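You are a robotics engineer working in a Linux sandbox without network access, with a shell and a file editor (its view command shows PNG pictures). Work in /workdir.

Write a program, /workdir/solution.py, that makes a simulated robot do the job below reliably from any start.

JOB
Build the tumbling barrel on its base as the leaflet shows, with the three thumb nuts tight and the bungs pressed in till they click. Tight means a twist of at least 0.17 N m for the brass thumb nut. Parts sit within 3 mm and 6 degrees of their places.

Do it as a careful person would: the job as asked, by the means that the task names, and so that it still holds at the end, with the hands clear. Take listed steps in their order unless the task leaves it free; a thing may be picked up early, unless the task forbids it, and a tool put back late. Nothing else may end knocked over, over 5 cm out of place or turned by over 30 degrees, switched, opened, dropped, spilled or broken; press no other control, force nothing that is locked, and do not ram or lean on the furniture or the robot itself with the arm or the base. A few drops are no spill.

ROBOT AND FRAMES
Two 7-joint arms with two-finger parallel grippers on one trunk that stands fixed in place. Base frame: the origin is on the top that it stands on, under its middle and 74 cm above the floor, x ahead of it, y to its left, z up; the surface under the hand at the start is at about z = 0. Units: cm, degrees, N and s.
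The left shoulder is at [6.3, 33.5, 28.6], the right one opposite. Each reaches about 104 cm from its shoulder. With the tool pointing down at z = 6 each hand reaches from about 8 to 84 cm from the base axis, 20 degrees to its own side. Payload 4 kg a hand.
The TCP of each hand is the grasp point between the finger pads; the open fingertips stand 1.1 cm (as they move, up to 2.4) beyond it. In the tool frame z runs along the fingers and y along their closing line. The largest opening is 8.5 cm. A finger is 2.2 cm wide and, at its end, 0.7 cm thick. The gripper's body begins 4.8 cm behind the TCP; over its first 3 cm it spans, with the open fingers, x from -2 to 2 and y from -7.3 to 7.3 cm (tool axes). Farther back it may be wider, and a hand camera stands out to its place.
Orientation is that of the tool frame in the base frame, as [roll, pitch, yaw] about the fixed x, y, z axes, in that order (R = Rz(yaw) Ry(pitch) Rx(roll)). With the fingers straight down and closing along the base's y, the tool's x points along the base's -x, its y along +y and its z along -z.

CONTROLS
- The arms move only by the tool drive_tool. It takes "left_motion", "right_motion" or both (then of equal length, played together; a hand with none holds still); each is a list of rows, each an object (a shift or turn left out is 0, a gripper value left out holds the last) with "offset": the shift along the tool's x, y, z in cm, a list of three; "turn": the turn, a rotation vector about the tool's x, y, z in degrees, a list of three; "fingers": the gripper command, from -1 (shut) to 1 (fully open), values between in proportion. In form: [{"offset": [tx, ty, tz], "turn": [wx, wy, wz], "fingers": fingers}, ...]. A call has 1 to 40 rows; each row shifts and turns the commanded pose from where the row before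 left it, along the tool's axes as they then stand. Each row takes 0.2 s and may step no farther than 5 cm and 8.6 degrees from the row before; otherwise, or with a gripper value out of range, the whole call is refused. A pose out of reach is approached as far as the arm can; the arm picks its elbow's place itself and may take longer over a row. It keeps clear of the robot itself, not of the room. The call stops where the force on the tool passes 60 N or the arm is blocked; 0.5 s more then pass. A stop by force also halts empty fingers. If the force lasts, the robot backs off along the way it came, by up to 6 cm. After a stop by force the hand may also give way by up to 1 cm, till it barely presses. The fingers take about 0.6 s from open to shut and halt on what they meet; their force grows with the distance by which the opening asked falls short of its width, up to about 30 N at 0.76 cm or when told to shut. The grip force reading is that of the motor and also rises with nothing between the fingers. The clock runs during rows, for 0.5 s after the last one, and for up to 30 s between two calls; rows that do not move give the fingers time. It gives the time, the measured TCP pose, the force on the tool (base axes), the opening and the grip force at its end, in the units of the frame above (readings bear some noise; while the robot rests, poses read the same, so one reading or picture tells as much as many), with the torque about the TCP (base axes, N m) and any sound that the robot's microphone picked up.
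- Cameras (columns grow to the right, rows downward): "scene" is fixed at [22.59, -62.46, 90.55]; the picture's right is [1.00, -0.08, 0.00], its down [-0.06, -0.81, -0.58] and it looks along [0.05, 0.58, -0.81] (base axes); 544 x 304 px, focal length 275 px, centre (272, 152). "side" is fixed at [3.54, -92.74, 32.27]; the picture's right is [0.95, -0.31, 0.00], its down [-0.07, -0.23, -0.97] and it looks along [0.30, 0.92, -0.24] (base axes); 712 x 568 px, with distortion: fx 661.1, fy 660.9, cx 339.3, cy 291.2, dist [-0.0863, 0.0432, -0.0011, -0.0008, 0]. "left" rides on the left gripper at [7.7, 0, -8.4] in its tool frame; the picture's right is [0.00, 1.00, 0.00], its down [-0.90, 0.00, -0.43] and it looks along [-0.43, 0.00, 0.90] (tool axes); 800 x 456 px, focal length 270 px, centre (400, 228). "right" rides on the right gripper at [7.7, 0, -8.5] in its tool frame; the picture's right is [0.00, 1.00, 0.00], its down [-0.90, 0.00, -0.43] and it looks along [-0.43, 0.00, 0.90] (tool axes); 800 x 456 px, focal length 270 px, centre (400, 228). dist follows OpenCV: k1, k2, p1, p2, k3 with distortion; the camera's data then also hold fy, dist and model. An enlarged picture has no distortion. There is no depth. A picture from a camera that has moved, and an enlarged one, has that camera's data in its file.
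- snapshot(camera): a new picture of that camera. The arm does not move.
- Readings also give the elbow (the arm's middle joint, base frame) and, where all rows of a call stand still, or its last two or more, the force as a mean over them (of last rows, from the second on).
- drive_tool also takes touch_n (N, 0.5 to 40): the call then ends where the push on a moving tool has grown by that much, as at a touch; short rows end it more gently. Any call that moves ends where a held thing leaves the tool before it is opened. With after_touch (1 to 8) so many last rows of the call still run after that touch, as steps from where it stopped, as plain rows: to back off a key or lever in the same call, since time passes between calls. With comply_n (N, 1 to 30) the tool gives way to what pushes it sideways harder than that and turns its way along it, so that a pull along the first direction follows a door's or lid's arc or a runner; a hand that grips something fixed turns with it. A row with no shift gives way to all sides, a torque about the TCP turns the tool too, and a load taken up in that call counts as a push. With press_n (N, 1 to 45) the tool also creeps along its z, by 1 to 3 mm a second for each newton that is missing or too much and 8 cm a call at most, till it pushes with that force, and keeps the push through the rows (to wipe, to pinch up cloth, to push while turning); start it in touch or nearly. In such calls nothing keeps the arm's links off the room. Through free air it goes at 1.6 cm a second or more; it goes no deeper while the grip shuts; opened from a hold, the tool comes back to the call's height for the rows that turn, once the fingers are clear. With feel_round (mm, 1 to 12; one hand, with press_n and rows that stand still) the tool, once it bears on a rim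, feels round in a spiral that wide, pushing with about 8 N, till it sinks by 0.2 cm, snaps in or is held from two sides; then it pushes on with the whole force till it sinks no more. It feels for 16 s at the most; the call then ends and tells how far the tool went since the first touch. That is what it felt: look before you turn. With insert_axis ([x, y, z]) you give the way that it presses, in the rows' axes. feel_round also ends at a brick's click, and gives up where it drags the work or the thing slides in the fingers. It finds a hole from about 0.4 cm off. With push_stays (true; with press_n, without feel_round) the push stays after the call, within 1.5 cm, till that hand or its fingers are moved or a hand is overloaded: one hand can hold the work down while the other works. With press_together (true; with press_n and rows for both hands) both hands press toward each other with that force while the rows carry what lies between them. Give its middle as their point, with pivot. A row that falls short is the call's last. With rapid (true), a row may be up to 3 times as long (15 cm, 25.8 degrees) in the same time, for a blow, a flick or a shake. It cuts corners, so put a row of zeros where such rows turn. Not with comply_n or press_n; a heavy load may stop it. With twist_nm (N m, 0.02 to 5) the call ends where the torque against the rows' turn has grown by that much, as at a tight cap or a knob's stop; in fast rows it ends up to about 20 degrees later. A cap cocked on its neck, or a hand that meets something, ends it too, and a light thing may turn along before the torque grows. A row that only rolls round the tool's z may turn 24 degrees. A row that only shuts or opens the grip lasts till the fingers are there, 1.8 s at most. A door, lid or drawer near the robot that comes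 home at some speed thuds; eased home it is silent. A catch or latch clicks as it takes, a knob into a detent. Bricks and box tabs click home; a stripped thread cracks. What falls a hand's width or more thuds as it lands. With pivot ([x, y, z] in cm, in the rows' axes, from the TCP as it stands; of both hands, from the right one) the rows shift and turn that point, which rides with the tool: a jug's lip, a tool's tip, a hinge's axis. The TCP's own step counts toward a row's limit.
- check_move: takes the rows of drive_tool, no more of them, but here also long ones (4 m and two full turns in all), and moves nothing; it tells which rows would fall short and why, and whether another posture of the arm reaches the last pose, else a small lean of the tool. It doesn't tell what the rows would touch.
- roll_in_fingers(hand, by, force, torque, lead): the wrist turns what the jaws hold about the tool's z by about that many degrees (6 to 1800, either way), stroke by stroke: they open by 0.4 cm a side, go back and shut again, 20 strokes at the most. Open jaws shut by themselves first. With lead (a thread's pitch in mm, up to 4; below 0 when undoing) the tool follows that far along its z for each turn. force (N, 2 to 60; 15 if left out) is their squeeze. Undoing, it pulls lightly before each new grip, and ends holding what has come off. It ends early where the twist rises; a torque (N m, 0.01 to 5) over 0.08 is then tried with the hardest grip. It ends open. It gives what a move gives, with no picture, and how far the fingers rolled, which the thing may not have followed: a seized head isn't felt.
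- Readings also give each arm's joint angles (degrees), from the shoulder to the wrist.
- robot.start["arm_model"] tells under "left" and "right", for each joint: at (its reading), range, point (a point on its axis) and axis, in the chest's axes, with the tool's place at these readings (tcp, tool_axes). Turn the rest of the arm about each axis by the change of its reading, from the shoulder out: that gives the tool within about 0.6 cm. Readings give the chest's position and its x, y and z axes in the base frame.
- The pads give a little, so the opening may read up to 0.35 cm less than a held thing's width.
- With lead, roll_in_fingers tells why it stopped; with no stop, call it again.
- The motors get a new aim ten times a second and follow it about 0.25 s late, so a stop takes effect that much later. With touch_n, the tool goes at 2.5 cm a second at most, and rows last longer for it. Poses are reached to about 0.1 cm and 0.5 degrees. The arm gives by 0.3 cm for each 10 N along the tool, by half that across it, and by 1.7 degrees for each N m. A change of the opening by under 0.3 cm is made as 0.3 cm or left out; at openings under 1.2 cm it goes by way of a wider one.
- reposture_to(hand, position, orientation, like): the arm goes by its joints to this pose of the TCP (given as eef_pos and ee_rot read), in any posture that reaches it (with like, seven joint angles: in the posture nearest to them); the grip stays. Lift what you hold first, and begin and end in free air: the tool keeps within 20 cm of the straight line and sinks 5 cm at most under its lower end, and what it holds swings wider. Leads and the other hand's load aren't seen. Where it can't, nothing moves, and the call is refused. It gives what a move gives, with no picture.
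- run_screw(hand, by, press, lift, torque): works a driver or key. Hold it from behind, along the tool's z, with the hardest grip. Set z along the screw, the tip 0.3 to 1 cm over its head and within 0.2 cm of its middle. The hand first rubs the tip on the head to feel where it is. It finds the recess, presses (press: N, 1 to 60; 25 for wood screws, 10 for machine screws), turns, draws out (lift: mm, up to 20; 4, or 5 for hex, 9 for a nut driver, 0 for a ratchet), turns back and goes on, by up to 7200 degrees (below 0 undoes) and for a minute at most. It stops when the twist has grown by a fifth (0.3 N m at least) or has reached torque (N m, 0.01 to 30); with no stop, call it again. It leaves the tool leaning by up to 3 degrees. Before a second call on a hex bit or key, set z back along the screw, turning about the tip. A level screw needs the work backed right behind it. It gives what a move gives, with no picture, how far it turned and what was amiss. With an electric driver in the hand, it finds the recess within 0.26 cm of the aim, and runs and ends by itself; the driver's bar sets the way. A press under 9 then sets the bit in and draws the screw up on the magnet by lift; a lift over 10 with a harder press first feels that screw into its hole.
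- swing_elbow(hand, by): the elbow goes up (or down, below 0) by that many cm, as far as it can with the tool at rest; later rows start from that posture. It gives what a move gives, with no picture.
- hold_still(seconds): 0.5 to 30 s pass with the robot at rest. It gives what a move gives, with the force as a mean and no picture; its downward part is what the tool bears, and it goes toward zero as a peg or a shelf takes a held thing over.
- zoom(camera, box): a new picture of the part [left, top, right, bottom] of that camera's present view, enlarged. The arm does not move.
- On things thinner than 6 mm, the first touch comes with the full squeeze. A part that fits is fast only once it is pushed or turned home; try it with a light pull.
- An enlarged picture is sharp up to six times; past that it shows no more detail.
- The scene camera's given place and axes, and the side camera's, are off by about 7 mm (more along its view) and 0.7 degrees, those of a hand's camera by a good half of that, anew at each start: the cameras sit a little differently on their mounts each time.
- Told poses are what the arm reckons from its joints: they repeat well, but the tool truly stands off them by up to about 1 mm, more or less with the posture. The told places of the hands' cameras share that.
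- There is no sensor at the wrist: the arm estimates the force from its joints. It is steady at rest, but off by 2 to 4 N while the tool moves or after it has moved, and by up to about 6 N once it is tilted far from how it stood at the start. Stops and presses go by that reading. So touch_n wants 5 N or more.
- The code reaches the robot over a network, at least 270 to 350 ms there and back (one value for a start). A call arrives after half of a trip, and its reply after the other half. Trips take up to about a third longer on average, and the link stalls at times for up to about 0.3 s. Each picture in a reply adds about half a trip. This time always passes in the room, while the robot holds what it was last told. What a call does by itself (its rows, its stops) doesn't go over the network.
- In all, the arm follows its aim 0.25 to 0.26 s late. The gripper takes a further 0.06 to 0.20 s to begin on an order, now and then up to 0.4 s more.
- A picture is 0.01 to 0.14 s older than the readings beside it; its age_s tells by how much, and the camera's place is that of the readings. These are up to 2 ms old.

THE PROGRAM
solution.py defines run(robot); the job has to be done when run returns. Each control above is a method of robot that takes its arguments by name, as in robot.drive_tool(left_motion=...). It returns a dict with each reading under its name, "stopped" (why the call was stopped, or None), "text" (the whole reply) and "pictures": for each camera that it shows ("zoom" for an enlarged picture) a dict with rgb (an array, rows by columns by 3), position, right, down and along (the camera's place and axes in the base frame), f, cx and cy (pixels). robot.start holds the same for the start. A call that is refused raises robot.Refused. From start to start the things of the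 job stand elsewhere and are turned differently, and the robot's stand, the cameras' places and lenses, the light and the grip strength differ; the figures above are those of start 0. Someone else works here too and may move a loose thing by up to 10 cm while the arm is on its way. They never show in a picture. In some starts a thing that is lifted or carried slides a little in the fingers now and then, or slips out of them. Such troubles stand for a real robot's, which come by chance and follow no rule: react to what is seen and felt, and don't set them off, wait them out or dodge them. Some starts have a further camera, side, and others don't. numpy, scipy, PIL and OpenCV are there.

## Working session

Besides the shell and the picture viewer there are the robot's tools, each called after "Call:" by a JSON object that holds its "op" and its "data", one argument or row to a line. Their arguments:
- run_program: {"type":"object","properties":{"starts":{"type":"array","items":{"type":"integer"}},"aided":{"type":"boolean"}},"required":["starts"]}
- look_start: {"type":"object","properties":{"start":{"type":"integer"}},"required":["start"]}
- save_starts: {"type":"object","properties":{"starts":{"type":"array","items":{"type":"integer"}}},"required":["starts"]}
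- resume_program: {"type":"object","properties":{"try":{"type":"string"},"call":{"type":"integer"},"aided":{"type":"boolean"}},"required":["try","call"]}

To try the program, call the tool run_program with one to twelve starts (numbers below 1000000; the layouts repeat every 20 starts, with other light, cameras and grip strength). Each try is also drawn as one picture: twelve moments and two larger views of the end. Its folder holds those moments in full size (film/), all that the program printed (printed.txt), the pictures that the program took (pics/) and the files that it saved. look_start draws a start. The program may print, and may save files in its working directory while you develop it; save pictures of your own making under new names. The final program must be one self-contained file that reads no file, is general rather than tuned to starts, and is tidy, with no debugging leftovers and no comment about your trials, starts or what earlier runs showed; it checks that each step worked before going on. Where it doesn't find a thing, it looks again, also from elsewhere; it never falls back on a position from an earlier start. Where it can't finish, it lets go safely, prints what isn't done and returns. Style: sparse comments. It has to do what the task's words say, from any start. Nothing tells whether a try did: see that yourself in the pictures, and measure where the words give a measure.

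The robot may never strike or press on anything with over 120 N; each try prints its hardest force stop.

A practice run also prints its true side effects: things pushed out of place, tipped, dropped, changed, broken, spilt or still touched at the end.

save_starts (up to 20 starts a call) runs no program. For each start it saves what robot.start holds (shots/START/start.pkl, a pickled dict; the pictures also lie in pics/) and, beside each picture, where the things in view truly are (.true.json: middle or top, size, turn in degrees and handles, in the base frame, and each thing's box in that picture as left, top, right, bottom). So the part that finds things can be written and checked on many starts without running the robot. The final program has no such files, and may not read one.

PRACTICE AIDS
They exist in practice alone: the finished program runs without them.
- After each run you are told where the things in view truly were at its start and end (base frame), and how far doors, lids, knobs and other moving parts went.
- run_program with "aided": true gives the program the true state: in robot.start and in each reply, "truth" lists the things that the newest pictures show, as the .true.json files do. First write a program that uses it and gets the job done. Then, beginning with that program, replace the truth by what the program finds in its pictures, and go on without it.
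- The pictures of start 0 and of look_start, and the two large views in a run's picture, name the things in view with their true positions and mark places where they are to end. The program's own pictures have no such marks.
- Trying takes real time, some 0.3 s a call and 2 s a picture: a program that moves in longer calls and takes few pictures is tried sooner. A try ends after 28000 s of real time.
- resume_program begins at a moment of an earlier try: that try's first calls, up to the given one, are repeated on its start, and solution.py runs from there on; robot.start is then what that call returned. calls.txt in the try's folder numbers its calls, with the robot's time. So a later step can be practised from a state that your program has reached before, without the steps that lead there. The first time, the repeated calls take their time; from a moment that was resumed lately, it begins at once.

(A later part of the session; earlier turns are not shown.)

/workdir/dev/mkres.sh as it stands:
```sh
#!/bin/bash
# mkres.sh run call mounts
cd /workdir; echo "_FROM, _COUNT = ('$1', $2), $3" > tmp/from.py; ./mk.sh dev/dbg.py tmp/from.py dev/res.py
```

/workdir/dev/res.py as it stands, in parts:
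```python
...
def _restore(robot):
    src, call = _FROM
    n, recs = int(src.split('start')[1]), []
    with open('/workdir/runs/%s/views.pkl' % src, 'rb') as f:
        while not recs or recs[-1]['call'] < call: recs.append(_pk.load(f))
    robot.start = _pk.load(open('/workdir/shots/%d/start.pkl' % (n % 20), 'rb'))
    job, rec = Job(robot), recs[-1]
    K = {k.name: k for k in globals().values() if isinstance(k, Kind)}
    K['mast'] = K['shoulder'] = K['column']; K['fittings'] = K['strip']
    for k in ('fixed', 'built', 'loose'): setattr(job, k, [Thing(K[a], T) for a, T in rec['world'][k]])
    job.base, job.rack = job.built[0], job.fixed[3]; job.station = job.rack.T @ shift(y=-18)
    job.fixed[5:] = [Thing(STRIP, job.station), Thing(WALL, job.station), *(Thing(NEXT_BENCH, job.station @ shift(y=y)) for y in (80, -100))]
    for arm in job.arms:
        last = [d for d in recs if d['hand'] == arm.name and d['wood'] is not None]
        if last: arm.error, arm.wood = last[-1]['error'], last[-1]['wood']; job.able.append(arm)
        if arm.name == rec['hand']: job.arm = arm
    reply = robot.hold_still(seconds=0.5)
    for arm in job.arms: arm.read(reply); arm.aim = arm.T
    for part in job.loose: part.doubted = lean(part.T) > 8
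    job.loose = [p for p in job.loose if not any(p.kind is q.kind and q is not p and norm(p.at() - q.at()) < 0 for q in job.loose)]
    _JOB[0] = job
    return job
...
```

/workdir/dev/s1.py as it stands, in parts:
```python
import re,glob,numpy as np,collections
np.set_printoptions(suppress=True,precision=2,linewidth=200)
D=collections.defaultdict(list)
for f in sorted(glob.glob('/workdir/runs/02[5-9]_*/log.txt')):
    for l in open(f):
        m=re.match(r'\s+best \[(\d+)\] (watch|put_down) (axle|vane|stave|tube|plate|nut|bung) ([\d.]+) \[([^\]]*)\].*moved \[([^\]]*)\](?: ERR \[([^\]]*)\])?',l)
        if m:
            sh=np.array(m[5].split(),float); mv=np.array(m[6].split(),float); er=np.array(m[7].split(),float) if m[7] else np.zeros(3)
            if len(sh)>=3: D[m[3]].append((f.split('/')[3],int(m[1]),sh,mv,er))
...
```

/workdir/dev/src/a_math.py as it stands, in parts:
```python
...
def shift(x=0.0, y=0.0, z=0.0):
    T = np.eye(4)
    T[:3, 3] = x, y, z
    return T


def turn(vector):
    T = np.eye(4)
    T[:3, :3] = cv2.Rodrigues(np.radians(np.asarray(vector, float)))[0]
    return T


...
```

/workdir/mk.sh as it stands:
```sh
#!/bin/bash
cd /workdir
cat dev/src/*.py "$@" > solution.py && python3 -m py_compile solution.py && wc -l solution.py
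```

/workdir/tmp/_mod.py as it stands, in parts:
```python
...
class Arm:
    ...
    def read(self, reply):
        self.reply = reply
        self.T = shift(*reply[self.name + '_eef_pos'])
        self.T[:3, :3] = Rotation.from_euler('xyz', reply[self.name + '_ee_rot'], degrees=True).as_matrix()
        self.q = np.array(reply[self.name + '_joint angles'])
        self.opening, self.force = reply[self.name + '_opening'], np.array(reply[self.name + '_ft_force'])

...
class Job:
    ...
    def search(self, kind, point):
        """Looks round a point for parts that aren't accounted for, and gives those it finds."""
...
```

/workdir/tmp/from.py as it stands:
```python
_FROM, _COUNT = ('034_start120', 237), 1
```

```bash
cd /workdir && cut -c1-230 runs/035_start120/log.txt | head -70
```

```text
  #1 540 r hold_ 0 {'seconds': 0.5} [ 31.17 -68.98  35.63] [179.9  -0.1 -55. ] F [0.5 1.  0.5] op 8.52 q [-39  18  23  77  -7  86   7]  
  #2 541 l drive 3  [11.71 16.51 11.83] [179.8  39.9 -90.1] F [-0.4  3.8 -1.8] op 8.52 q [ 80  33   0 121   7  66   4]  
  #3 542 l drive 3  [11.76 16.52 21.98] [179.8  39.7 -90.1] F [ 1.1  2.4 -1.4] op 8.52 q [ 79  20  -2 115   6  84   6]  
===== mount stave [-5.6  0.   0.8] yaw 90.0 lean 0.0 cpu 1
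> examine stave [14.55 20.51  0.4 ] yaw 32.8 lean 89.7 cpu 1
  #4 545 l drive 7  [14.04 20.89 12.07] [180.   20.1 -60.1] F [ 0.3  1.8 -1.3] op 8.52 q [ 66  15  10 138  -1  47   5]  
  #6 548 l drive 10  [16.25 24.74 12.09] [179.9  19.9   0. ] F [-0.5  1.   0.6] op 8.52 q [ 43  13  26 143 -16  46  -4]  
    best [5, 7] examine stave 0.61 [0.61 0.59 0.54 0.61 0.54] [14.5  20.58  0.27] yaw 32.9 lean 89.4 moved [-0.05  0.07 -0.14] ERR [-0.02 -0.02 -0.08] tilt 90
  -> examine True cpu 3
> restage stave [14.5  20.58  0.27] yaw 32.9 lean 89.4 [25.89 -0.02  0.8 ] yaw 89.9 lean 0.0 cpu 3
  -> restage False cpu 3
> tip_up stave [14.5  20.58  0.27] yaw 32.9 lean 89.4 cpu 3
  -> tip_up False cpu 4
> take stave [29.49 18.    0.58] yaw -90.0 lean 0.1 left [-0.   -0.   10.93] yaw 180.0 lean 180.0   cpu 4
  #9 555 l drive 14  [29.5  18.04 15.57] [180.    0.   89.9] F [-0.4  1.1  0.1] op 2.32 q [  65   10   38  130  -10   42 -110]  
    best [10] take stave 0.90 [0.9  0.86] [29.47 18.05  0.58] yaw -90.0 lean 0.0 moved [-0.02  0.05  0.  ] ERR [-0.03  0.05 -0.02] tilt 0
  #11 559 l drive 10 {'touch_n': 10} [29.51 18.07 11.46] [180.    0.   89.8] F [ 0.2 -0.1  0.5] op 2.32 q [  60   17   34  134  -17   34 -102]  
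    best [12] take stave 0.88 [0.88 0.9 ] [29.47 18.05  0.59] yaw -90.0 lean 0.1 moved [ 0.   -0.01  0.01] ERR [-0.03  0.05 -0.01] tilt 0
  #13 561 l drive 1  [29.51 18.07 11.47] [-180.     0.    90.3] F [1.  1.1 0.5] op 0.8 q [  60   17   34  134  -17   34 -103]  
  #14 563 l drive 6 {'touch_n': np.float64(12.5)} [29.45 18.08 14.03] [-180.     0.    90.3] F [ 2.1  1.1 -0.7] op 0.8 q [  63   13   37  132  -12   39 -108]  
> insert [-5.6  0.   0.8] yaw 90.0 lean 0.0 cpu 5
  #15 571 l drive 28  [25.02  0.03 28.  ] [-179.9    0.   -90.1] F [1.  2.  0.5] op 0.8 q [74 12 17 99 -3 70 34]  
    best [16] watch stave 0.81 [0.81 0.81 0.82] [25.01  0.13 17.1 ] yaw 89.9 lean 0.5 moved [ 0.01  0.06 -0.03] ERR [-0.   -0.12  0.  ] tilt 0
    best [16] watch base 0.78 [0.78 0.78] [31.48  0.02 -0.  ] yaw -0.0 lean 0.0 moved [-0.01  0.04 -0.  ] 
  watch off [-0.87  0.11 16.3 ] rot [ 0.49 -0.15 -0.07]
  #17 578 l drive 25 {'touch_n': 10} [25.16 -0.03 16.  ] [-179.9   -0.5  -90.1] F [ 0.7  1.6 -0.5] op 0.8 q [ 72  20  16 112  -8  48  39]  
    best [18] watch stave 0.84 [0.84 0.84 0.85] [25.15 -0.05  5.13] yaw 89.9 lean 0.1 moved [ 0.01  0.07 -0.03] ERR [-0.06 -0.04  0.03] tilt 1
    best [18] watch base 0.80 [0.8 0.8] [31.49 -0.02 -0.  ] yaw -0.1 lean 0.0 moved [ 0.   -0.03 -0.  ] 
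  watch off [-0.74 -0.04  4.33] rot [-0.07 -0.1  -0.02]
  #19 581 l drive 7 {'touch_n': 10} [25.9  -0.06 13.61] [-179.9   -0.5  -90.1] F [0.7 0.9 0.1] op 0.8 q [ 71  23  17 114 -10  44  42]  
    best [20] watch stave 0.83 [0.83 0.83 0.84] [25.86 -0.09  2.73] yaw 89.9 lean 0.1 moved [ 0.    0.06 -0.02] ERR [-0.05 -0.08  0.03] tilt 1
    best [20] watch base 0.87 [0.87 0.87] [31.48 -0.04  0.  ] yaw -0.1 lean 0.0 moved [-0.01 -0.02  0.  ] 
  watch off [-0.02 -0.05  1.93] rot [-0.07 -0.1  -0.04]
  #21 584 l drive 7 {'touch_n': 10} [25.93 -0.13 11.67] [179.7  -0.2 -90.1] F [ 0.6 -0.3  1.1] op 0.8 q [ 70  26  16 114 -11  41  42] ['stopped in row 7 (left hand): the force on the tool changed by as much as was asked; the comma
> settle [-5.6  0.   0.8] yaw 90.0 lean 0.0 cpu 7
    best [22] watch stave 0.88 [0.88] [25.87 -0.14  0.82] yaw 89.9 lean 0.3 moved [-0.   -0.01  0.01] ERR [-0.   -0.15  0.02] tilt 0
    best [22] watch base 0.89 [0.89 0.89] [31.5  -0.04  0.  ] yaw -0.0 lean 0.0 moved [ 0.02 -0.    0.  ] 
  watch off [-0.03 -0.1   0.02] rot [ 0.05  0.28 -0.06]
  #23 587 l drive 1  [25.89 -0.08 11.64] [179.8  -0.2 -90.1] F [ 1.6  0.3 -1.1] op 1.48 q [ 70  26  16 114 -11  41  42]  
> check stave [-5.6  0.   0.8] yaw 90.0 lean 0.0 cpu 8
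  #24 588 l drive 2  [25.91 -0.05 13.69] [179.8  -0.2 -90.1] F [-0.2  0.  -1.6] op 1.48 q [ 71  24  16 113 -10  45  41]  
  #25 589 l drive 1  [25.88 -0.03 15.2 ] [179.8  -0.3 -90.1] F [ 1.   1.1 -1.8] op 1.48 q [ 71  22  16 112  -9  47  40]  
    best [26] check base 0.89 [0.89 0.89] [31.49 -0.04  0.  ] yaw -0.0 lean 0.0 moved [-0.01 -0.    0.  ] 
    fit [26] check stave 0.95 [25.86 -0.09  0.8 ] yaw 89.9 lean 0.3 moved [-0.03 -0.05  0.  ] ERR [-0.04 -0.12  0.  ] tilt 0
  #27 591 l drive 2  [25.91  0.01 17.19] [179.8  -0.2 -90.1] F [ 0.4  0.7 -1.7] op 1.48 q [ 71  20  17 110  -8  51  40]  
  #28 593 l drive 2  [25.9  -0.03 22.03] [179.8  -0.3 -90.1] F [-0.1  1.1 -0.3] op 1.48 q [ 72  16  17 105  -6  59  37]  
ALL [('stave', [37.1, 0.0, 5.8], 0), ('stave', [25.5, 18.0, 5.6], 0), ('stave', [25.9, 0.0, 5.8], 0), ('stave', [11.8, 24.8, 0.4], 90), ('stave', [28.7, 4.9, 5.8], 0), ('stave', [34.5, 5.1, 5.8], 4), (' vane', [31.5, -3.2, 5.7], 0
```

```bash
cd /workdir && cat dev/q9.py; cat dev/lg.sh; dev/lg.sh 034_start120 225 238 200; cat dev/show.py | head -40
```

```text
"""q9.py run call x y: dry run of tip_up and shove"""
import sys,time; sys.path.insert(0,'/workdir/dev')
from q3 import *
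J,part=state(sys.argv[1],int(sys.argv[2]),np.array(sys.argv[3:5],float)); T0=part.T.copy()
class Done(Exception): pass
def push(part,arm,path,opening=0,grip=None):
    print('  push',arm.name,opening,path[0][:3,3],path[-1][:3,3],'yaw %.0f %.0f pitch %.0f'%(S.heading(path[0][:,0]),S.heading(path[-1][:,0]),180-S.lean(path[0]))); 
    if not grip: raise Done
J.push=push; J.rise=lambda:0
for a in J.arms: a.grip=lambda o:0
print(part.kind.name,part.at(),part.at()-J.base.T[:3,3],part.T[:3,2],part.is_prone())
for f in (J.tip_up,J.shove):
    t=time.time(); part.T=T0
    try: print(f.__name__,f(part))
    except Done: print(f.__name__,'planned')
    print('  t %.0f'%(time.time()-t))
#!/bin/bash
# lg.sh run from to [width]
awk -v a=$2 -v b=$3 '/^  #[0-9]+ /{n=substr($1,2)+0; if(n>=a)f=1; if(n>b)exit} f' /workdir/runs/$1/log.txt | sed 's/ q \[[^]]*\]//; s/  */ /g' | cut -c1-${4:-190}
 #225 503 l drive 10 [25.41 5.68 24.02] [-180. 0.1 -120. ] F [ 1. 1.7 -0.9] op 8.52 
 #227 508 l drive 18 [25.45 5.7 24.02] [-179.9 0.2 -0.2] F [-0.5 1.2 -0.1] op 8.52 
 #229 512 l drive 11 [28.82 11.58 22.83] [-180. 20.1 59.9] F [ 0.6 -0.8 -2. ] op 8.52 
 #231 520 l drive 37 [19.49 9.16 22.82] [-180. 19.8 150. ] F [ 1.5 2.1 -0.6] op 8.52 
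 best [226, 228, 230, 232] search stave 0.68 [0.68 0.5 0.47 0.39 0.34 0.45] [14.48 20.63 0.35] yaw 33.1 lean 89.6 moved [-0.22 0.14 -0.45] ERR [-0.04 0.02 -0.02] tilt 90
> examine stave [14.48 20.63 0.35] yaw 33.1 lean 89.6 cpu 78
 #233 535 l drive 22 [13.96 21.01 12.08] [179.9 20. -60. ] F [0.9 1. 0.5] op 8.52 
 #235 538 l drive 7 [11.75 16.47 9.83] [179.8 40.1 -90.2] F [-1.1 4.1 -0.2] op 8.52 
 best [234, 236] examine stave 0.62 [0.62 0.62 0.62] [14.55 20.51 0.4 ] yaw 32.8 lean 89.7 moved [ 0.06 -0.11 0.05] ERR [ 0.04 -0.09 0.03] tilt 90
 -> examine True cpu 79
> restage stave [14.55 20.51 0.4 ] yaw 32.8 lean 89.7 [25.89 -0.02 0.8 ] yaw 89.9 lean 0.0 cpu 79
> take stave [14.55 20.51 0.4 ] yaw 32.8 lean 89.7 left [ 0.01 -1.47 8.18] yaw 90.0 lean 45.0 cpu 80
 #238 544 l drive 7 [10.02 27.43 5.19] [-179.2 45.5 -56.4] F [ 1. 3.8 -1.4] op 7.84 
 best [239] take stave 0.69 [0.69 0.75] [14.51 20.53 0.4 ] yaw 33.0 lean 89.9 moved [-0.03 0.02 0. ] ERR [-0.01 -0.07 0.01] tilt 90
"""show.py run out cols scale call... : the views of these calls with the best fits drawn"""
import sys; sys.path.insert(0,'/workdir/dev')
from data import *
run,out,cols,scale=sys.argv[1:5]; calls=[int(c) for c in sys.argv[5:] if c.isdigit()]; raw='raw' in sys.argv
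S=module(); n=int(run.split('start')[1].split('_')[0]) if 'start' in run else int(run.split('_')[1]); A=arms(S,n); R={d['call']:d for d in recs(run) if d['call'] in calls}; F=fits(run); K=kinds(S); ims=[]
for c in calls:
    d=R[c]; v=view(S,A,d); A[d['hand']].error=d['error']; im=d['rgb'].copy(); best={}
    for f in F:
        if c in f['calls'] and f['share']>best.get(f['kind'],{'share':-1})['share']: best[f['kind']]=f
    if not raw:
        for f,col in zip(best.values(),[(0,255,0),(255,0,255),(0,255,255),(255,255,0),(255,0,0)]*3):
            t=S.Thing(K[f['kind']],f['T']); im=draw(v,[t],things(S,f['others']),col,im)
    cv2.putText(im,str(c),(5,25),0,0.8,(255,255,255),2); ims.append(im)
grid(ims,int(cols),out,float(scale))
```

```bash
cd /workdir && cat dev/q3.py | head -30; OMP_NUM_THREADS=1 python3 dev/q9.py 035_start120 8 14.5 20.5; OMP_NUM_THREADS=1 python3 dev/q9.py 034_start120 237 14.5 20.5
```

```text
"""q3.py run call x y: why a part has no pinch"""
import sys,time,re,collections; sys.path.insert(0,'/workdir/dev')
from data import *
S=module(); K=kinds(S)
def state(run,call,xy):
    n=int(run.split('start')[1]); J=job_at(S,n,some(run,[call])[call])
    return J,min(J.loose,key=lambda t:S.norm(t.at()[:2]-xy))
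if __name__=='__main__':
    J,part=state(sys.argv[1],int(sys.argv[2]),np.array(sys.argv[3:5],float)); kind=part.kind
    print(kind.name,part.at()-J.base.T[:3,3],'z axis',part.T[:3,2],'y axis',part.T[:3,1]); rows=[]
    for (cost,F,width,give,rest),arm,station in S.product(J.pinches(part),J.able,kind.stations):
        F=part.T@S.shift(z=station)@F
        for depth in (1.2,.8,.55,.33,.18,0):
            T=S.shift(z=abs(F[2,2])+0.8*abs(F[2,0])-depth)@F@S.shift(z=1-S.tip(width)); opening=min(round(width+1.1+max(depth,0.8)*give/22,1),S.WIDE)
            pts=S.apply(T,S.hand_points(opening))
            if pts[:,2].min()<0.03 or arm.strain(T)==np.inf: continue
            d=sorted((round(t.distance(pts),2),t.kind.name) for t in J.things)
            rows.append((d[0][0],arm.name,width,'pitch %.0f'%(180-S.lean(T)),'st %.1f'%station,depth,[(float(a),b) for a,b in d[:3]]))
    for r in sorted(rows,key=lambda r:-r[0])[:6]: print(*r[1:])
    print(len(rows))
stave [11.78 24.78  0.32] [-19.71  24.8    0.32] [-0.54  0.84  0.01] True
  push right 7.8 [13.47 22.17  2.03] [16.29 20.47  2.03] yaw 123 180 pitch 20
  push right 0.0 [ 6.95 20.47  2.81] [ 8.35 20.47  2.81] yaw 0 0 pitch 15
tip_up planned
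  t 1
shove False
  t 0
stave [11.84 24.71  0.43] [-19.65  24.74   0.43] [-0.54  0.84  0.01] True
  push right 7.8 [13.52 22.1   2.03] [16.29 20.47  2.03] yaw 123 180 pitch 20
  push right 0.0 [ 6.95 20.47  2.81] [ 8.35 20.47  2.81] yaw 0 0 pitch 15
tip_up planned
  t 1
shove False
  t 0
```

```bash
cd /workdir && grep -n "  error" runs/034_start120/log.txt | cut -c1-200; python3 - <<'E'
s=open('/workdir/dev/res.py').read()
s=s.replace("""    for arm in job.arms:
        last = [d for d in recs if d['hand'] == arm.name and d['wood'] is not None]
        if last: arm.error, arm.wood = last[-1]['error'], last[-1]['wood']; job.able.append(arm)
""","""    import re
    text = open('/workdir/runs/%s/log.txt' % src).read()
    for arm in job.arms:
        m = re.search(r'> calibrate %s.*?  error \\[(.*?)\\] \\[(.*?)\\] base .*? lean [\\d.]+ (None|\\[(.*?)\\]) (\\w+)' % arm.name, text, re.S)
        if m and m[5] == 'True':
            v = lambda t: np.array(t.split(), float)
            arm.error, arm.wood = shift(*v(m[1])) @ turn(v(m[2])), v(m[4]); job.able.append(arm)
""")
open('/workdir/dev/res.py','w').write(s)
E
dev/mkres.sh 034_start120 237 1
```

```text
16:  error [-0.14 -0.03  0.21] [ 0.25 -0.09 -0.42] base [31.46  0.01  0.  ] yaw -0.1 lean 0.0 [0.26 0.36] True
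23:  error [ 0.07  0.01 -0.61] [0.22 0.07 0.38] base [31.46  0.01  0.  ] yaw -0.0 lean 0.0 [0.28 0.38] True
1850 solution.py
```

Call:
{"op": "resume_program", "data": {
  "try": "034_start120",
  "call": 238,
  "aided": true
}}

```text
start 120: the program ran to its end; ended at 724 s after 65 calls; force stops 0; side effects: none; picture: runs/036_start120/film.png
truly, at the start (base frame, cm): wooden stave middle [21.5, 18.0, 5.6], turned -90.0 degrees; wooden stave middle [25.5, 18.0, 5.6], turned -90.0 degrees; wooden stave middle [29.5, 18.0, 5.6], turned -90.0 degrees; wooden stave middle [33.5, 18.0, 5.6], turned -90.0 degrees; wooden stave middle [37.5, 18.0, 5.6], turned -90.0 degrees; wooden stave middle [41.5, 18.0, 5.6], turned -90.0 degrees; blue vane middle [21.5, 27.5, 5.5], turned -90.0 degrees; blue vane middle [26.0, 27.5, 5.5], turned -90.0 degrees; blue vane middle [30.5, 27.5, 5.5], turned -90.0 degrees; six-sided axle middle [39.0, 27.5, 7.6], turned -90.0 degrees; spacer tube middle [24.5, 34.4, 5.6], turned -90.0 degrees; spacer tube middle [31.5, 34.4, 5.6], turned -90.0 degrees; spacer tube middle [38.5, 34.4, 5.6], turned -90.0 degrees; green end plate middle [23.4, -25.3, 1.9], turned -86.0 degrees; brass thumb nut middle [54.3, -25.1, 0.8], turned 86.0 degrees; orange bung middle [43.5, -43.7, 1.2], turned 137.0 degrees
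truly, at the end (base frame, cm): wooden stave middle [37.1, 0.0, 5.8], turned -90.0 degrees; wooden stave middle [25.5, 18.0, 5.6], turned -90.0 degrees; wooden stave middle [25.9, 0.0, 5.8], turned 90.0 degrees; wooden stave middle [11.4, 23.8, 0.4], turned -142.0 degrees; wooden stave middle [28.7, 4.9, 5.8], turned 30.0 degrees; wooden stave middle [34.5, 5.1, 5.8], turned -30.0 degrees; blue vane middle [31.5, -3.2, 5.7], turned -90.0 degrees; blue vane middle [34.3, 1.6, 5.7], turned 30.0 degrees; blue vane middle [28.6, 1.4, 5.7], turned -30.0 degrees; six-sided axle middle [31.5, 0.0, 7.8], turned -120.0 degrees; spacer tube middle [24.5, 34.4, 5.6], turned -90.0 degrees; spacer tube middle [31.5, 34.4, 5.6], turned -90.0 degrees; spacer tube middle [38.5, 34.4, 5.6], turned -90.0 degrees; green end plate middle [23.4, -25.3, 1.9], turned -86.0 degrees; brass thumb nut middle [54.3, -25.1, 0.8], turned 86.0 degrees; orange bung middle [43.5, -43.7, 1.2], turned 137.0 degrees
stave: the arm was held up
stave: the arm was held up
done
```

```bash
cd /workdir && cut -c1-330 runs/036_start120/log.txt | grep -v "^    best" | head -50
```

```text
  #1 540 r hold_ 0 {'seconds': 0.5} [ 31.14 -69.    35.63] [179.9  -0.1 -55. ] F [0.5 1.1 0.7] op 8.52 q [-39  18  23  77  -7  86   7]  
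  #2 541 l drive 3  [11.73 16.46 11.83] [179.8  39.9 -90.1] F [ 0.4  3.3 -1.7] op 8.52 q [ 80  33   0 121   7  66   4]  
  #3 542 l drive 3  [11.77 16.54 22.02] [179.8  39.7 -90.2] F [ 1.3  2.5 -1.5] op 8.52 q [ 79  20  -2 115   6  84   6]  
===== mount stave [-5.6  0.   0.8] yaw 90.0 lean 0.0 cpu 1
> examine stave [14.55 20.51  0.4 ] yaw 32.8 lean 89.7 cpu 1
  #4 545 l drive 7  [14.08 20.92 12.06] [-179.8   20.1  -59.9] F [ 1.5  2.2 -2.1] op 8.52 q [ 66  15   9 138  -1  47   5]  
  #6 548 l drive 10  [16.26 24.78 12.03] [-180.    19.8    0.1] F [ 0.4  1.3 -2. ] op 8.52 q [ 42  13  25 143 -16  45  -4]  
  -> examine True cpu 2
> restage stave [14.51 20.58  0.28] yaw 32.9 lean 89.4 [25.89 -0.02  0.8 ] yaw 89.9 lean 0.0 cpu 2
  -> restage False cpu 3
> tip_up stave [14.51 20.58  0.28] yaw 32.9 lean 89.4 cpu 3
> push stave [14.51 20.58  0.28] yaw 32.9 lean 89.4 right    cpu 4
  #9 557 l drive 21  [31.22 69.09 35.63] [180.   -0.1  55. ] F [-1.2  0.1 -0.2] op 8.52 q [-18  23  57  78 -19  89  18]  
  #10 561 l repos 0  [31.22 69.   35.58] [179.9   0.1  55. ] F [ 0.8  1.9 -1.6] op 8.52 q [-55  18   0  76   0  86   0]  
  #11 571 r drive 37  [13.48 22.28  4.83] [-179.8  -20.2  122.9] F [-0.3 -2.6  2.2] op 7.84 q [ 56  48 -29  98  15  25  37]  
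  #12 573 r drive 6 {'touch_n': 8} [13.47 22.21  2.01] [-179.8  -20.2  122.9] F [-0.1 -1.1  1.4] op 7.84 q [ 56  51 -28  99  16  21  37]  
  #13 574 r drive 1  [13.47 22.19  2.02] [-179.8  -20.2  122.9] F [ 0.  -1.   1.4] op 6.64 q [ 56  51 -28  99  16  21  37]  
  #14 577 r drive 11 {'touch_n': 12} [16.3  20.51  2.08] [ 179.7  -20.1 -179.9] F [0.2 0.8 3.2] op 6.64 q [ 45  66 -49  77  29  58  90]  
  #15 579 r drive 1  [16.28 20.5   1.95] [ 179.7  -20.1 -180. ] F [-0.8  1.1  1. ] op 7.84 q [ 45  66 -48  77  29  58  90]  
  #16 580 r drive 2  [16.3  20.47  4.03] [ 179.7  -20.  -180. ] F [ 0.   0.1 -1. ] op 7.84 q [ 45  64 -49  77  28  59  89]  
  #17 582 r drive 4  [16.34 20.49 22.07] [179.6 -20.  180. ] F [-1.8 -0.5  0.4] op 7.84 q [ 45  51 -55  66  20  80  89]  
  #18 583 r drive 2  [16.29 20.57 27.04] [ 179.7  -20.  -180. ] F [-0.1 -0.1  0.8] op 7.84 q [ 46  49 -56  60  18  88  89]  
  #19 586 r repos 0  [16.3  20.48 27.01] [ 180.   -20.  -179.8] F [-0.4 -1.   0.2] op 7.84 q [ 67  39  -3  61 -17  88 112]  
> push stave [18.19 20.47  0.28] yaw 90.0 lean 89.4 right   cpu 6
  #20 595 r drive 34  [ 6.95 20.49 28.72] [-180.    15.1    0. ] F [0.7 0.7 1. ] op 0.0 q [ 96  35  31  67 -31  88 -67] ['right hand out of reach, approached as far as the arm can: row 30 (row 30: the arm would meet the other arm; s'] 
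!!! push Setback the arm was held up
!!! tip_up Setback the arm was held up
> examine stave [18.19 20.47  0.28] yaw 90.0 lean 89.4 cpu 8
  #21 597 r drive 7  [ 6.93 20.47 28.78] [-180.    15.1    0. ] F [-1.1  0.3 -0.9] op 8.52 q [ 96  35  31  67 -31  88 -67] ['stopped in row 2 (left hand): the arm was blocked (arm near the other arm); the commanded pose is now the meas'] stopped in row 2 (left hand): the arm was blocked (arm near the other arm); the commanded po
  #22 598 r drive 10  [ 6.93 20.47 28.75] [-180.    15.1    0. ] F [-1.2  0.1 -0.8] op 8.52 q [ 96  35  31  67 -31  88 -67] ['right hand out of reach, approached as far as the arm can: row 2 (row 2: the arm would meet the other arm; sho'] 
  #23 600 r drive 6  [ 6.93 20.47 28.75] [-180.    15.1    0. ] F [-1.2  0.2 -0.6] op 8.52 q [ 96  35  31  67 -31  88 -67] ['right hand out of reach, approached as far as the arm can: row 2 (row 2: the arm would meet the other arm; sho'] 
  #24 606 r drive 26  [13.21 20.55 12.78] [-179.9    0.1  179.9] F [-1.4  0.2  1.7] op 8.52 q [78 41 -7 81  5 58 94]  
  #26 613 r drive 29  [13.21 20.53 12.79] [-179.8   -0.2  -30. ] F [-1.3 -0.5  0.2] op 8.52 q [108  47  47  83 -36  66 -85]  
  #28 618 r drive 11  [17.08 22.69 11.98] [-179.8   19.9   30.1] F [-0.4 -0.1  0. ] op 8.52 q [ 82  57  27  56 -33  89 -27]  
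  #30 623 r drive 11  [24.3  14.08 15.11] [-179.9   40.   -30.1] F [ 0.4 -0.1  0. ] op 8.52 q [ 63  44  29  91 -58  79 -41]  
  -> examine False cpu 13
> search stave [13.19 20.47  0.33] cpu 13
  #32 628 r drive 12  [13.2  20.53 20.35] [180.   -0.1  29.9] F [ 0.3 -0.3 -0.6] op 8.52 q [100  38  32  76 -20  71 -37]  
  #34 634 r drive 22  [13.21 20.51 20.31] [-180.     0.2 -179.9] F [ 1.1 -1.8  1.6] op 8.52 q [80 36 -3 75  2 69 96]  
  #36 641 r drive 30  [19.12 17.08 19.1 ] [-180.    19.8  -30. ] F [ 0.4 -0.8  1.8] op 8.52 q [ 86  36  37  88 -43  70 -66]  
  #38 650 r drive 30  [ 0.27 20.47 15.62] [-179.9   40.2  180. ] F [-0.6 -0.3  1.9] op 8.52 q [ 99  56 -35  70  58  95  39]  
> examine stave [14.56 19.83  0.32] yaw 38.1 lean 89.9 cpu 22
  #40 668 r drive 32  [15.93 23.8  12.06] [180.   20.   -0.1] F [-1.9 -0.1  0.3] op 8.52 q [ 63  52 -15  66  -8  69 -70]  
  #42 671 r drive 11  [ 9.25 20.   11.98] [-180.   -19.9   59.7] F [ 1.  -1.1  3.3] op 8.52 q [ 87  33  -7 104  31  30 -59]  
  -> examine True cpu 24
> restage stave [14.5  19.83  0.22] yaw 38.1 lean 89.6 [25.89 -0.02  0.8 ] yaw 89.9 lean 0.0 cpu 24
  -> restage False cpu 25
> tip_up stave [14.5  19.83  0.22] yaw 38.1 lean 89.6 cpu 25
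> push stave [14.5  19.83  0.22] yaw 38.1 lean 89.6 right    cpu 25
  #45 680 r drive 24  [10.19 25.26 21.59] [179.9  20.1 -52.1] F [ 0.3 -0.5 -0.6] op 7.84 q [  76   33   -2   83  -18   53 -121] ['right hand out of reach, approached as far as the arm can: row 21 (row 21: the arm would meet the other arm; s'] 
```

View /workdir/runs/036_start120/film.png

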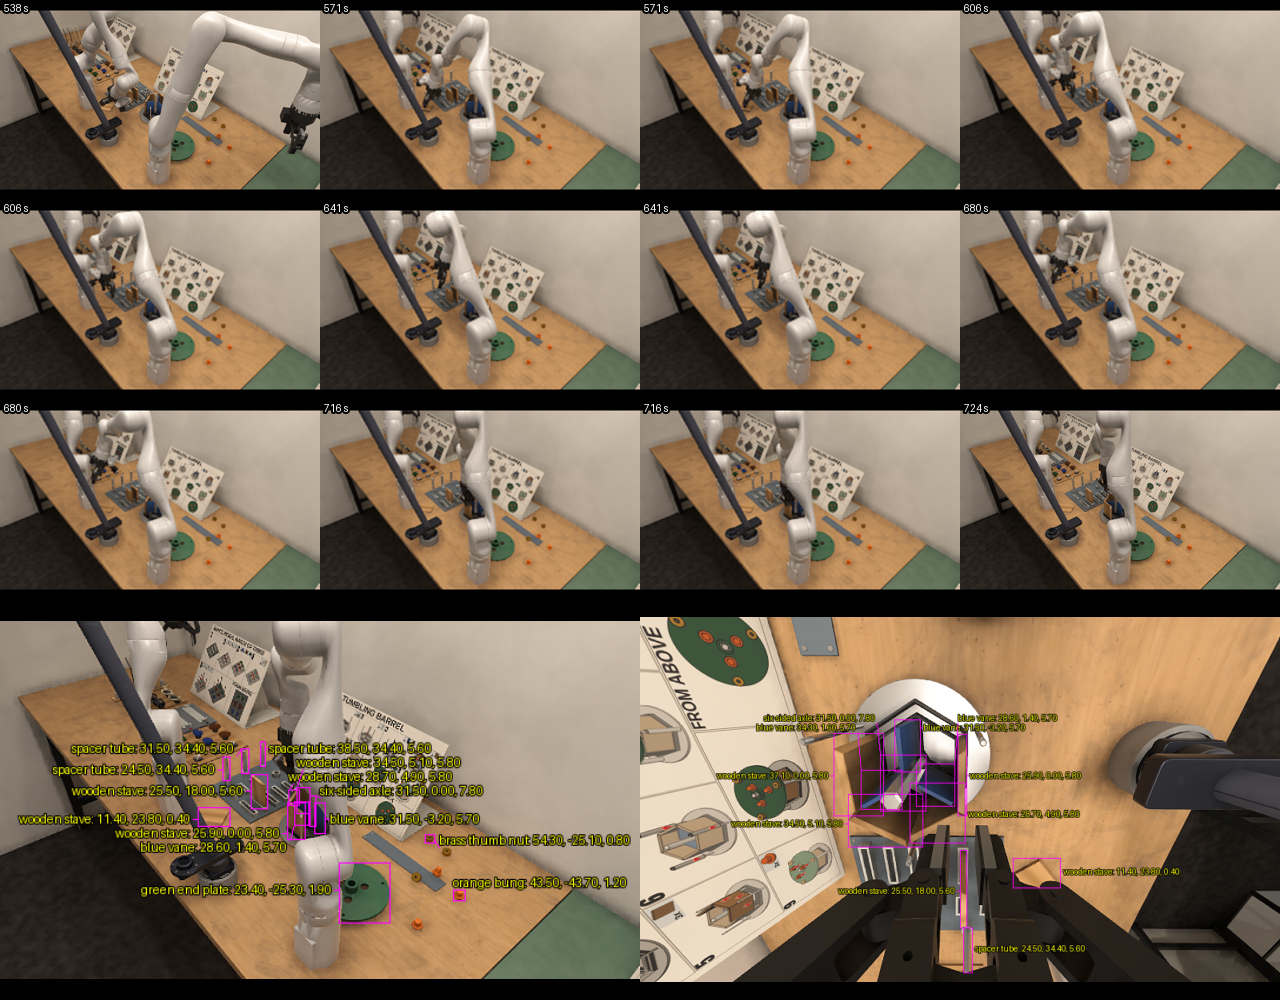

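```bash
cd /workdir && dev/lg.sh 034_start120 238 262 210; grep -l "stave" runs/*/log.txt | xargs grep -c "take stave.*lean [89][0-9]\." | grep -v ":0"
```

```text
 #238 544 l drive 7 [10.02 27.43 5.19] [-179.2 45.5 -56.4] F [ 1. 3.8 -1.4] op 7.84 
 best [239] take stave 0.69 [0.69 0.75] [14.51 20.53 0.4 ] yaw 33.0 lean 89.9 moved [-0.03 0.02 0. ] ERR [-0.01 -0.07 0.01] tilt 90
 #240 547 l drive 8 {'touch_n': 10} [10.18 27.4 1.77] [-179.7 44.8 -56.9] F [-0.4 3.2 -2.8] op 7.84 
 best [241] take stave 0.66 [0.66 0.67] [14.44 20.61 0.38] yaw 33.0 lean 89.9 moved [-0.08 0.08 -0.02] ERR [-0.08 0.01 -0.01] tilt 90
 #242 549 l drive 2 {'touch_n': 10} [ 9.97 27.43 1.84] [-179. 45. -56.4] F [-1.4 3.9 -1.7] op 7.84 
 best [243] take stave 0.66 [0.66 0.67] [14.45 20.59 0.38] yaw 32.6 lean 89.9 moved [ 0.01 -0.02 -0. ] ERR [-0.05 0.01 -0.01] tilt 90
 #244 551 l drive 1 [ 9.97 27.42 2.25] [-179.7 45.4 -56.8] F [-1.9 -0.3 10.1] op 6.4 
 #245 553 l drive 1 [ 9.97 27.43 2.24] [-179.7 45.6 -56.8] F [-0.3 2.8 0.5] op 7.76 
!!! take Setback the grip failed
!!! restage Setback the grip failed
 #246 554 l drive 2 [10.03 27.47 3.84] [-179.6 45.1 -56.7] F [-0.9 1.4 -2.7] op 7.76 
 #247 556 l drive 4 [10.01 27.48 22.04] [-179.1 45. -56.2] F [ 0.1 2. -3. ] op 7.76 
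> examine stave [14.45 20.59 0.38] yaw 32.6 lean 89.9 cpu 82
 #248 559 l drive 6 [14.01 20.95 12.03] [-179.9 20.2 -60. ] F [ 0. 1.9 -0.4] op 8.52 
 #250 562 l drive 7 [11.72 16.49 9.8 ] [179.8 40. -90.3] F [-0.8 5.1 -0.2] op 8.52 
 best [249, 251] examine stave 0.61 [0.61 0.63 0.63] [14.43 20.71 0.45] yaw 33.5 lean 90.4 moved [-0.01 0.12 0.07] ERR [-0.03 -0.02 0.01] tilt 90
 -> examine True cpu 82
> restage stave [ 8.91 29.05 0.37] yaw -146.5 lean 89.6 [25.89 -0.02 0.8 ] yaw 89.9 lean 0.0 cpu 82
> take stave [ 8.91 29.05 0.37] yaw -146.5 lean 89.6 left [-0.01 -1.47 9.23] yaw 90.0 lean 135.0 cpu 83
 #253 567 l drive 7 [14.04 21.44 5.1 ] [-179.7 44.8 -56.3] F [ 0.7 1.3 -0.9] op 7.84 
 best [254] take stave 0.74 [0.74 0.78] [ 8.88 28.94 0.39] yaw -146.0 lean 89.8 moved [-0.04 -0.1 0.02] ERR [-0.03 -0.1 0.01] tilt 90
 #255 570 l drive 8 {'touch_n': 10} [14.12 21.21 1.9 ] [-179.7 44.8 -55.9] F [-0.1 4.5 -0.4] op 7.84 
 best [256] take stave 0.76 [0.76 0.79] [ 8.91 28.99 0.43] yaw -146.2 lean 90.0 moved [0.04 0.04 0.03] ERR [-0.01 -0.07 0.03] tilt 90
 #257 573 l drive 1 [14.1 21.13 2.26] [-180. 44.8 -56. ] F [ 0.1 -0.9 11. ] op 6.4 
 #258 575 l drive 1 [14.07 21.08 2.53] [-179.6 44.7 -55.7] F [0.8 1.6 0.1] op 7.84 
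!!! take Setback the grip failed
!!! restage Setback the grip failed
 #259 576 l drive 2 [14.08 21.23 3.87] [-179.7 44.6 -55.7] F [ 2.1 2.6 -2.6] op 7.84 
 #260 578 l drive 4 [14.13 21.23 22.04] [-179.7 44.3 -55.8] F [ 0.9 2.5 -3.6] op 7.84 
> examine stave [ 8.91 28.99 0.43] yaw -146.2 lean 90.0 cpu 84
 #261 580 l drive 6 [13.93 21.01 11.99] [-180. 19.9 -60. ] F [-0.6 0.8 0.3] op 8.52 
runs/024_start60/log.txt:44
runs/030_start72/log.txt:18
runs/032_start80/log.txt:3
runs/032_start86/log.txt:3
runs/034_start120/log.txt:14
runs/034_start121/log.txt:3
runs/034_start125/log.txt:8
runs/034_start127/log.txt:7
runs/034_start129/log.txt:7
runs/034_start132/log.txt:7
runs/034_start136/log.txt:4
```

```bash
cd /workdir && for r in 024_start60 030_start72 032_start80 032_start86 034_start120 034_start121 034_start125 034_start127 034_start129 034_start132 034_start136; do echo == $r; awk '/^  #[0-9]+ /{n=$1} /> take stave.*lean [89][0-9]\./{print n, $0} /grip failed/&&/take/{print "   failed"}' runs/$r/log.txt | cut -c1-140 | head -8; done
```

```text
== 024_start60
#167 > take stave [37.32 17.74  2.46] yaw -88.6 lean 89.5 right [ 0.02 -1.89  2.97] yaw -90.0 lean 75.0   cpu 37
   failed
#182 > take stave [37.29 19.01  2.53] yaw -88.2 lean 89.7 right [ 0.02 -1.71  2.96] yaw -90.0 lean 75.0   cpu 43
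   failed
#195 > take stave [37.34 19.31  2.45] yaw -89.6 lean 89.5 right [ 0.02 -1.89  2.97] yaw -90.0 lean 75.0   cpu 49
   failed
#210 > take stave [47.46 18.    1.91] yaw 91.1 lean 83.1 right [-0.02 -1.63  9.  ] yaw -90.0 lean 105.0   cpu 52
   failed
== 030_start72
#242 > take stave [ 50.78 -34.05   0.67] yaw -143.6 lean 88.9 left [-0.02  1.55  8.91] yaw 90.0 lean 105.0   cpu 36
#262 > take stave [53.83 34.4   0.29] yaw -121.9 lean 88.7 left [-0.   -1.55  7.06] yaw 90.0 lean 105.0   cpu 43
   failed
#275 > take stave [53.91 34.46  0.29] yaw -121.7 lean 88.9 left [-0.   -1.55  8.91] yaw 90.0 lean 105.0   cpu 45
   failed
#304 > take stave [54.87 36.    0.36] yaw -120.4 lean 89.5 left [ 0.01 -1.56  7.05] yaw 90.0 lean 105.0   cpu 52
   failed
#317 > take stave [54.19 34.81  0.23] yaw -119.7 lean 88.1 left [ 0.01 -1.54  8.92] yaw -90.0 lean 105.0   cpu 54
== 032_start80
#222 > take stave [34.83 10.48  1.06] yaw 57.3 lean 89.6 right [-0.17  1.67  8.9 ] yaw 90.0 lean 105.0   cpu 56
== 032_start86
#224 > take stave [29.68 -1.49  1.55] yaw 137.5 lean 81.8 left [0.01 0.59 9.23] yaw -90.0 lean 135.0   cpu 47
== 034_start120
#235 > take stave [14.55 20.51  0.4 ] yaw 32.8 lean 89.7 left [ 0.01 -1.47  8.18] yaw 90.0 lean 45.0   cpu 80
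   failed
#250 > take stave [ 8.91 29.05  0.37] yaw -146.5 lean 89.6 left [-0.01 -1.47  9.23] yaw 90.0 lean 135.0   cpu 83
   failed
#263 > take stave [15.39 21.05  0.41] yaw 32.5 lean 89.8 left [ 0.01 -1.58  2.78] yaw 90.0 lean 60.0   cpu 86
   failed
#276 > take stave [15.28 21.18  0.28] yaw 32.3 lean 89.5 left [ 0.   -1.47  8.18] yaw -90.0 lean 45.0   cpu 90
== 034_start121
#160 > take stave [ 48.45 -28.53   3.97] yaw -115.4 lean 90.0 right [3.79 0.29 2.44] yaw -167.0 lean 60.0   cpu 54
== 034_start125
#312 > take stave [ 55.76 -43.03   0.18] yaw 119.7 lean 88.4 right [0.04 1.9  1.14] yaw 90.0 lean 75.0   cpu 145
#463 > take stave [22.38 28.72  0.64] yaw -0.9 lean 89.9 left [0.14 1.78 5.53] yaw -90.0 lean 135.0   cpu 183
== 034_start127
#201 > take stave [ 17.24 -18.78   0.32] yaw -98.8 lean 84.9 left [-0.   -1.6   1.19] yaw -90.0 lean 75.0   cpu 59
#224 > take stave [ 17.3  -18.93   0.29] yaw -98.3 lean 84.5 left [-0.   -1.37  4.7 ] yaw -90.0 lean 60.0   cpu 70
== 034_start129
#282 > take stave [ 16.06 -12.45   0.69] yaw 49.0 lean 89.5 left [0.1  1.7  8.52] yaw 90.0 lean 75.0   cpu 109
#306 > take stave [60.48 17.72  0.21] yaw -29.6 lean 87.1 left [0.   1.31 8.92] yaw 90.0 lean 105.0   cpu 117
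== 034_start132
#1169 > take stave [ 32.05 -68.     0.21] yaw 151.2 lean 89.8 right [-0.    1.71  8.9 ] yaw 90.0 lean 105.0   cpu 678
#2740 > take stave [20.59  2.7   0.24] yaw 148.5 lean 89.1 right [ 0.01 -1.46  8.19] yaw -90.0 lean 45.0   cpu 1689
== 034_start136
#603 > take stave [25.25  4.96  2.38] yaw -90.2 lean 88.9 right [ 0.   -1.    1.83] yaw 90.0 lean 135.0   cpu 320
```

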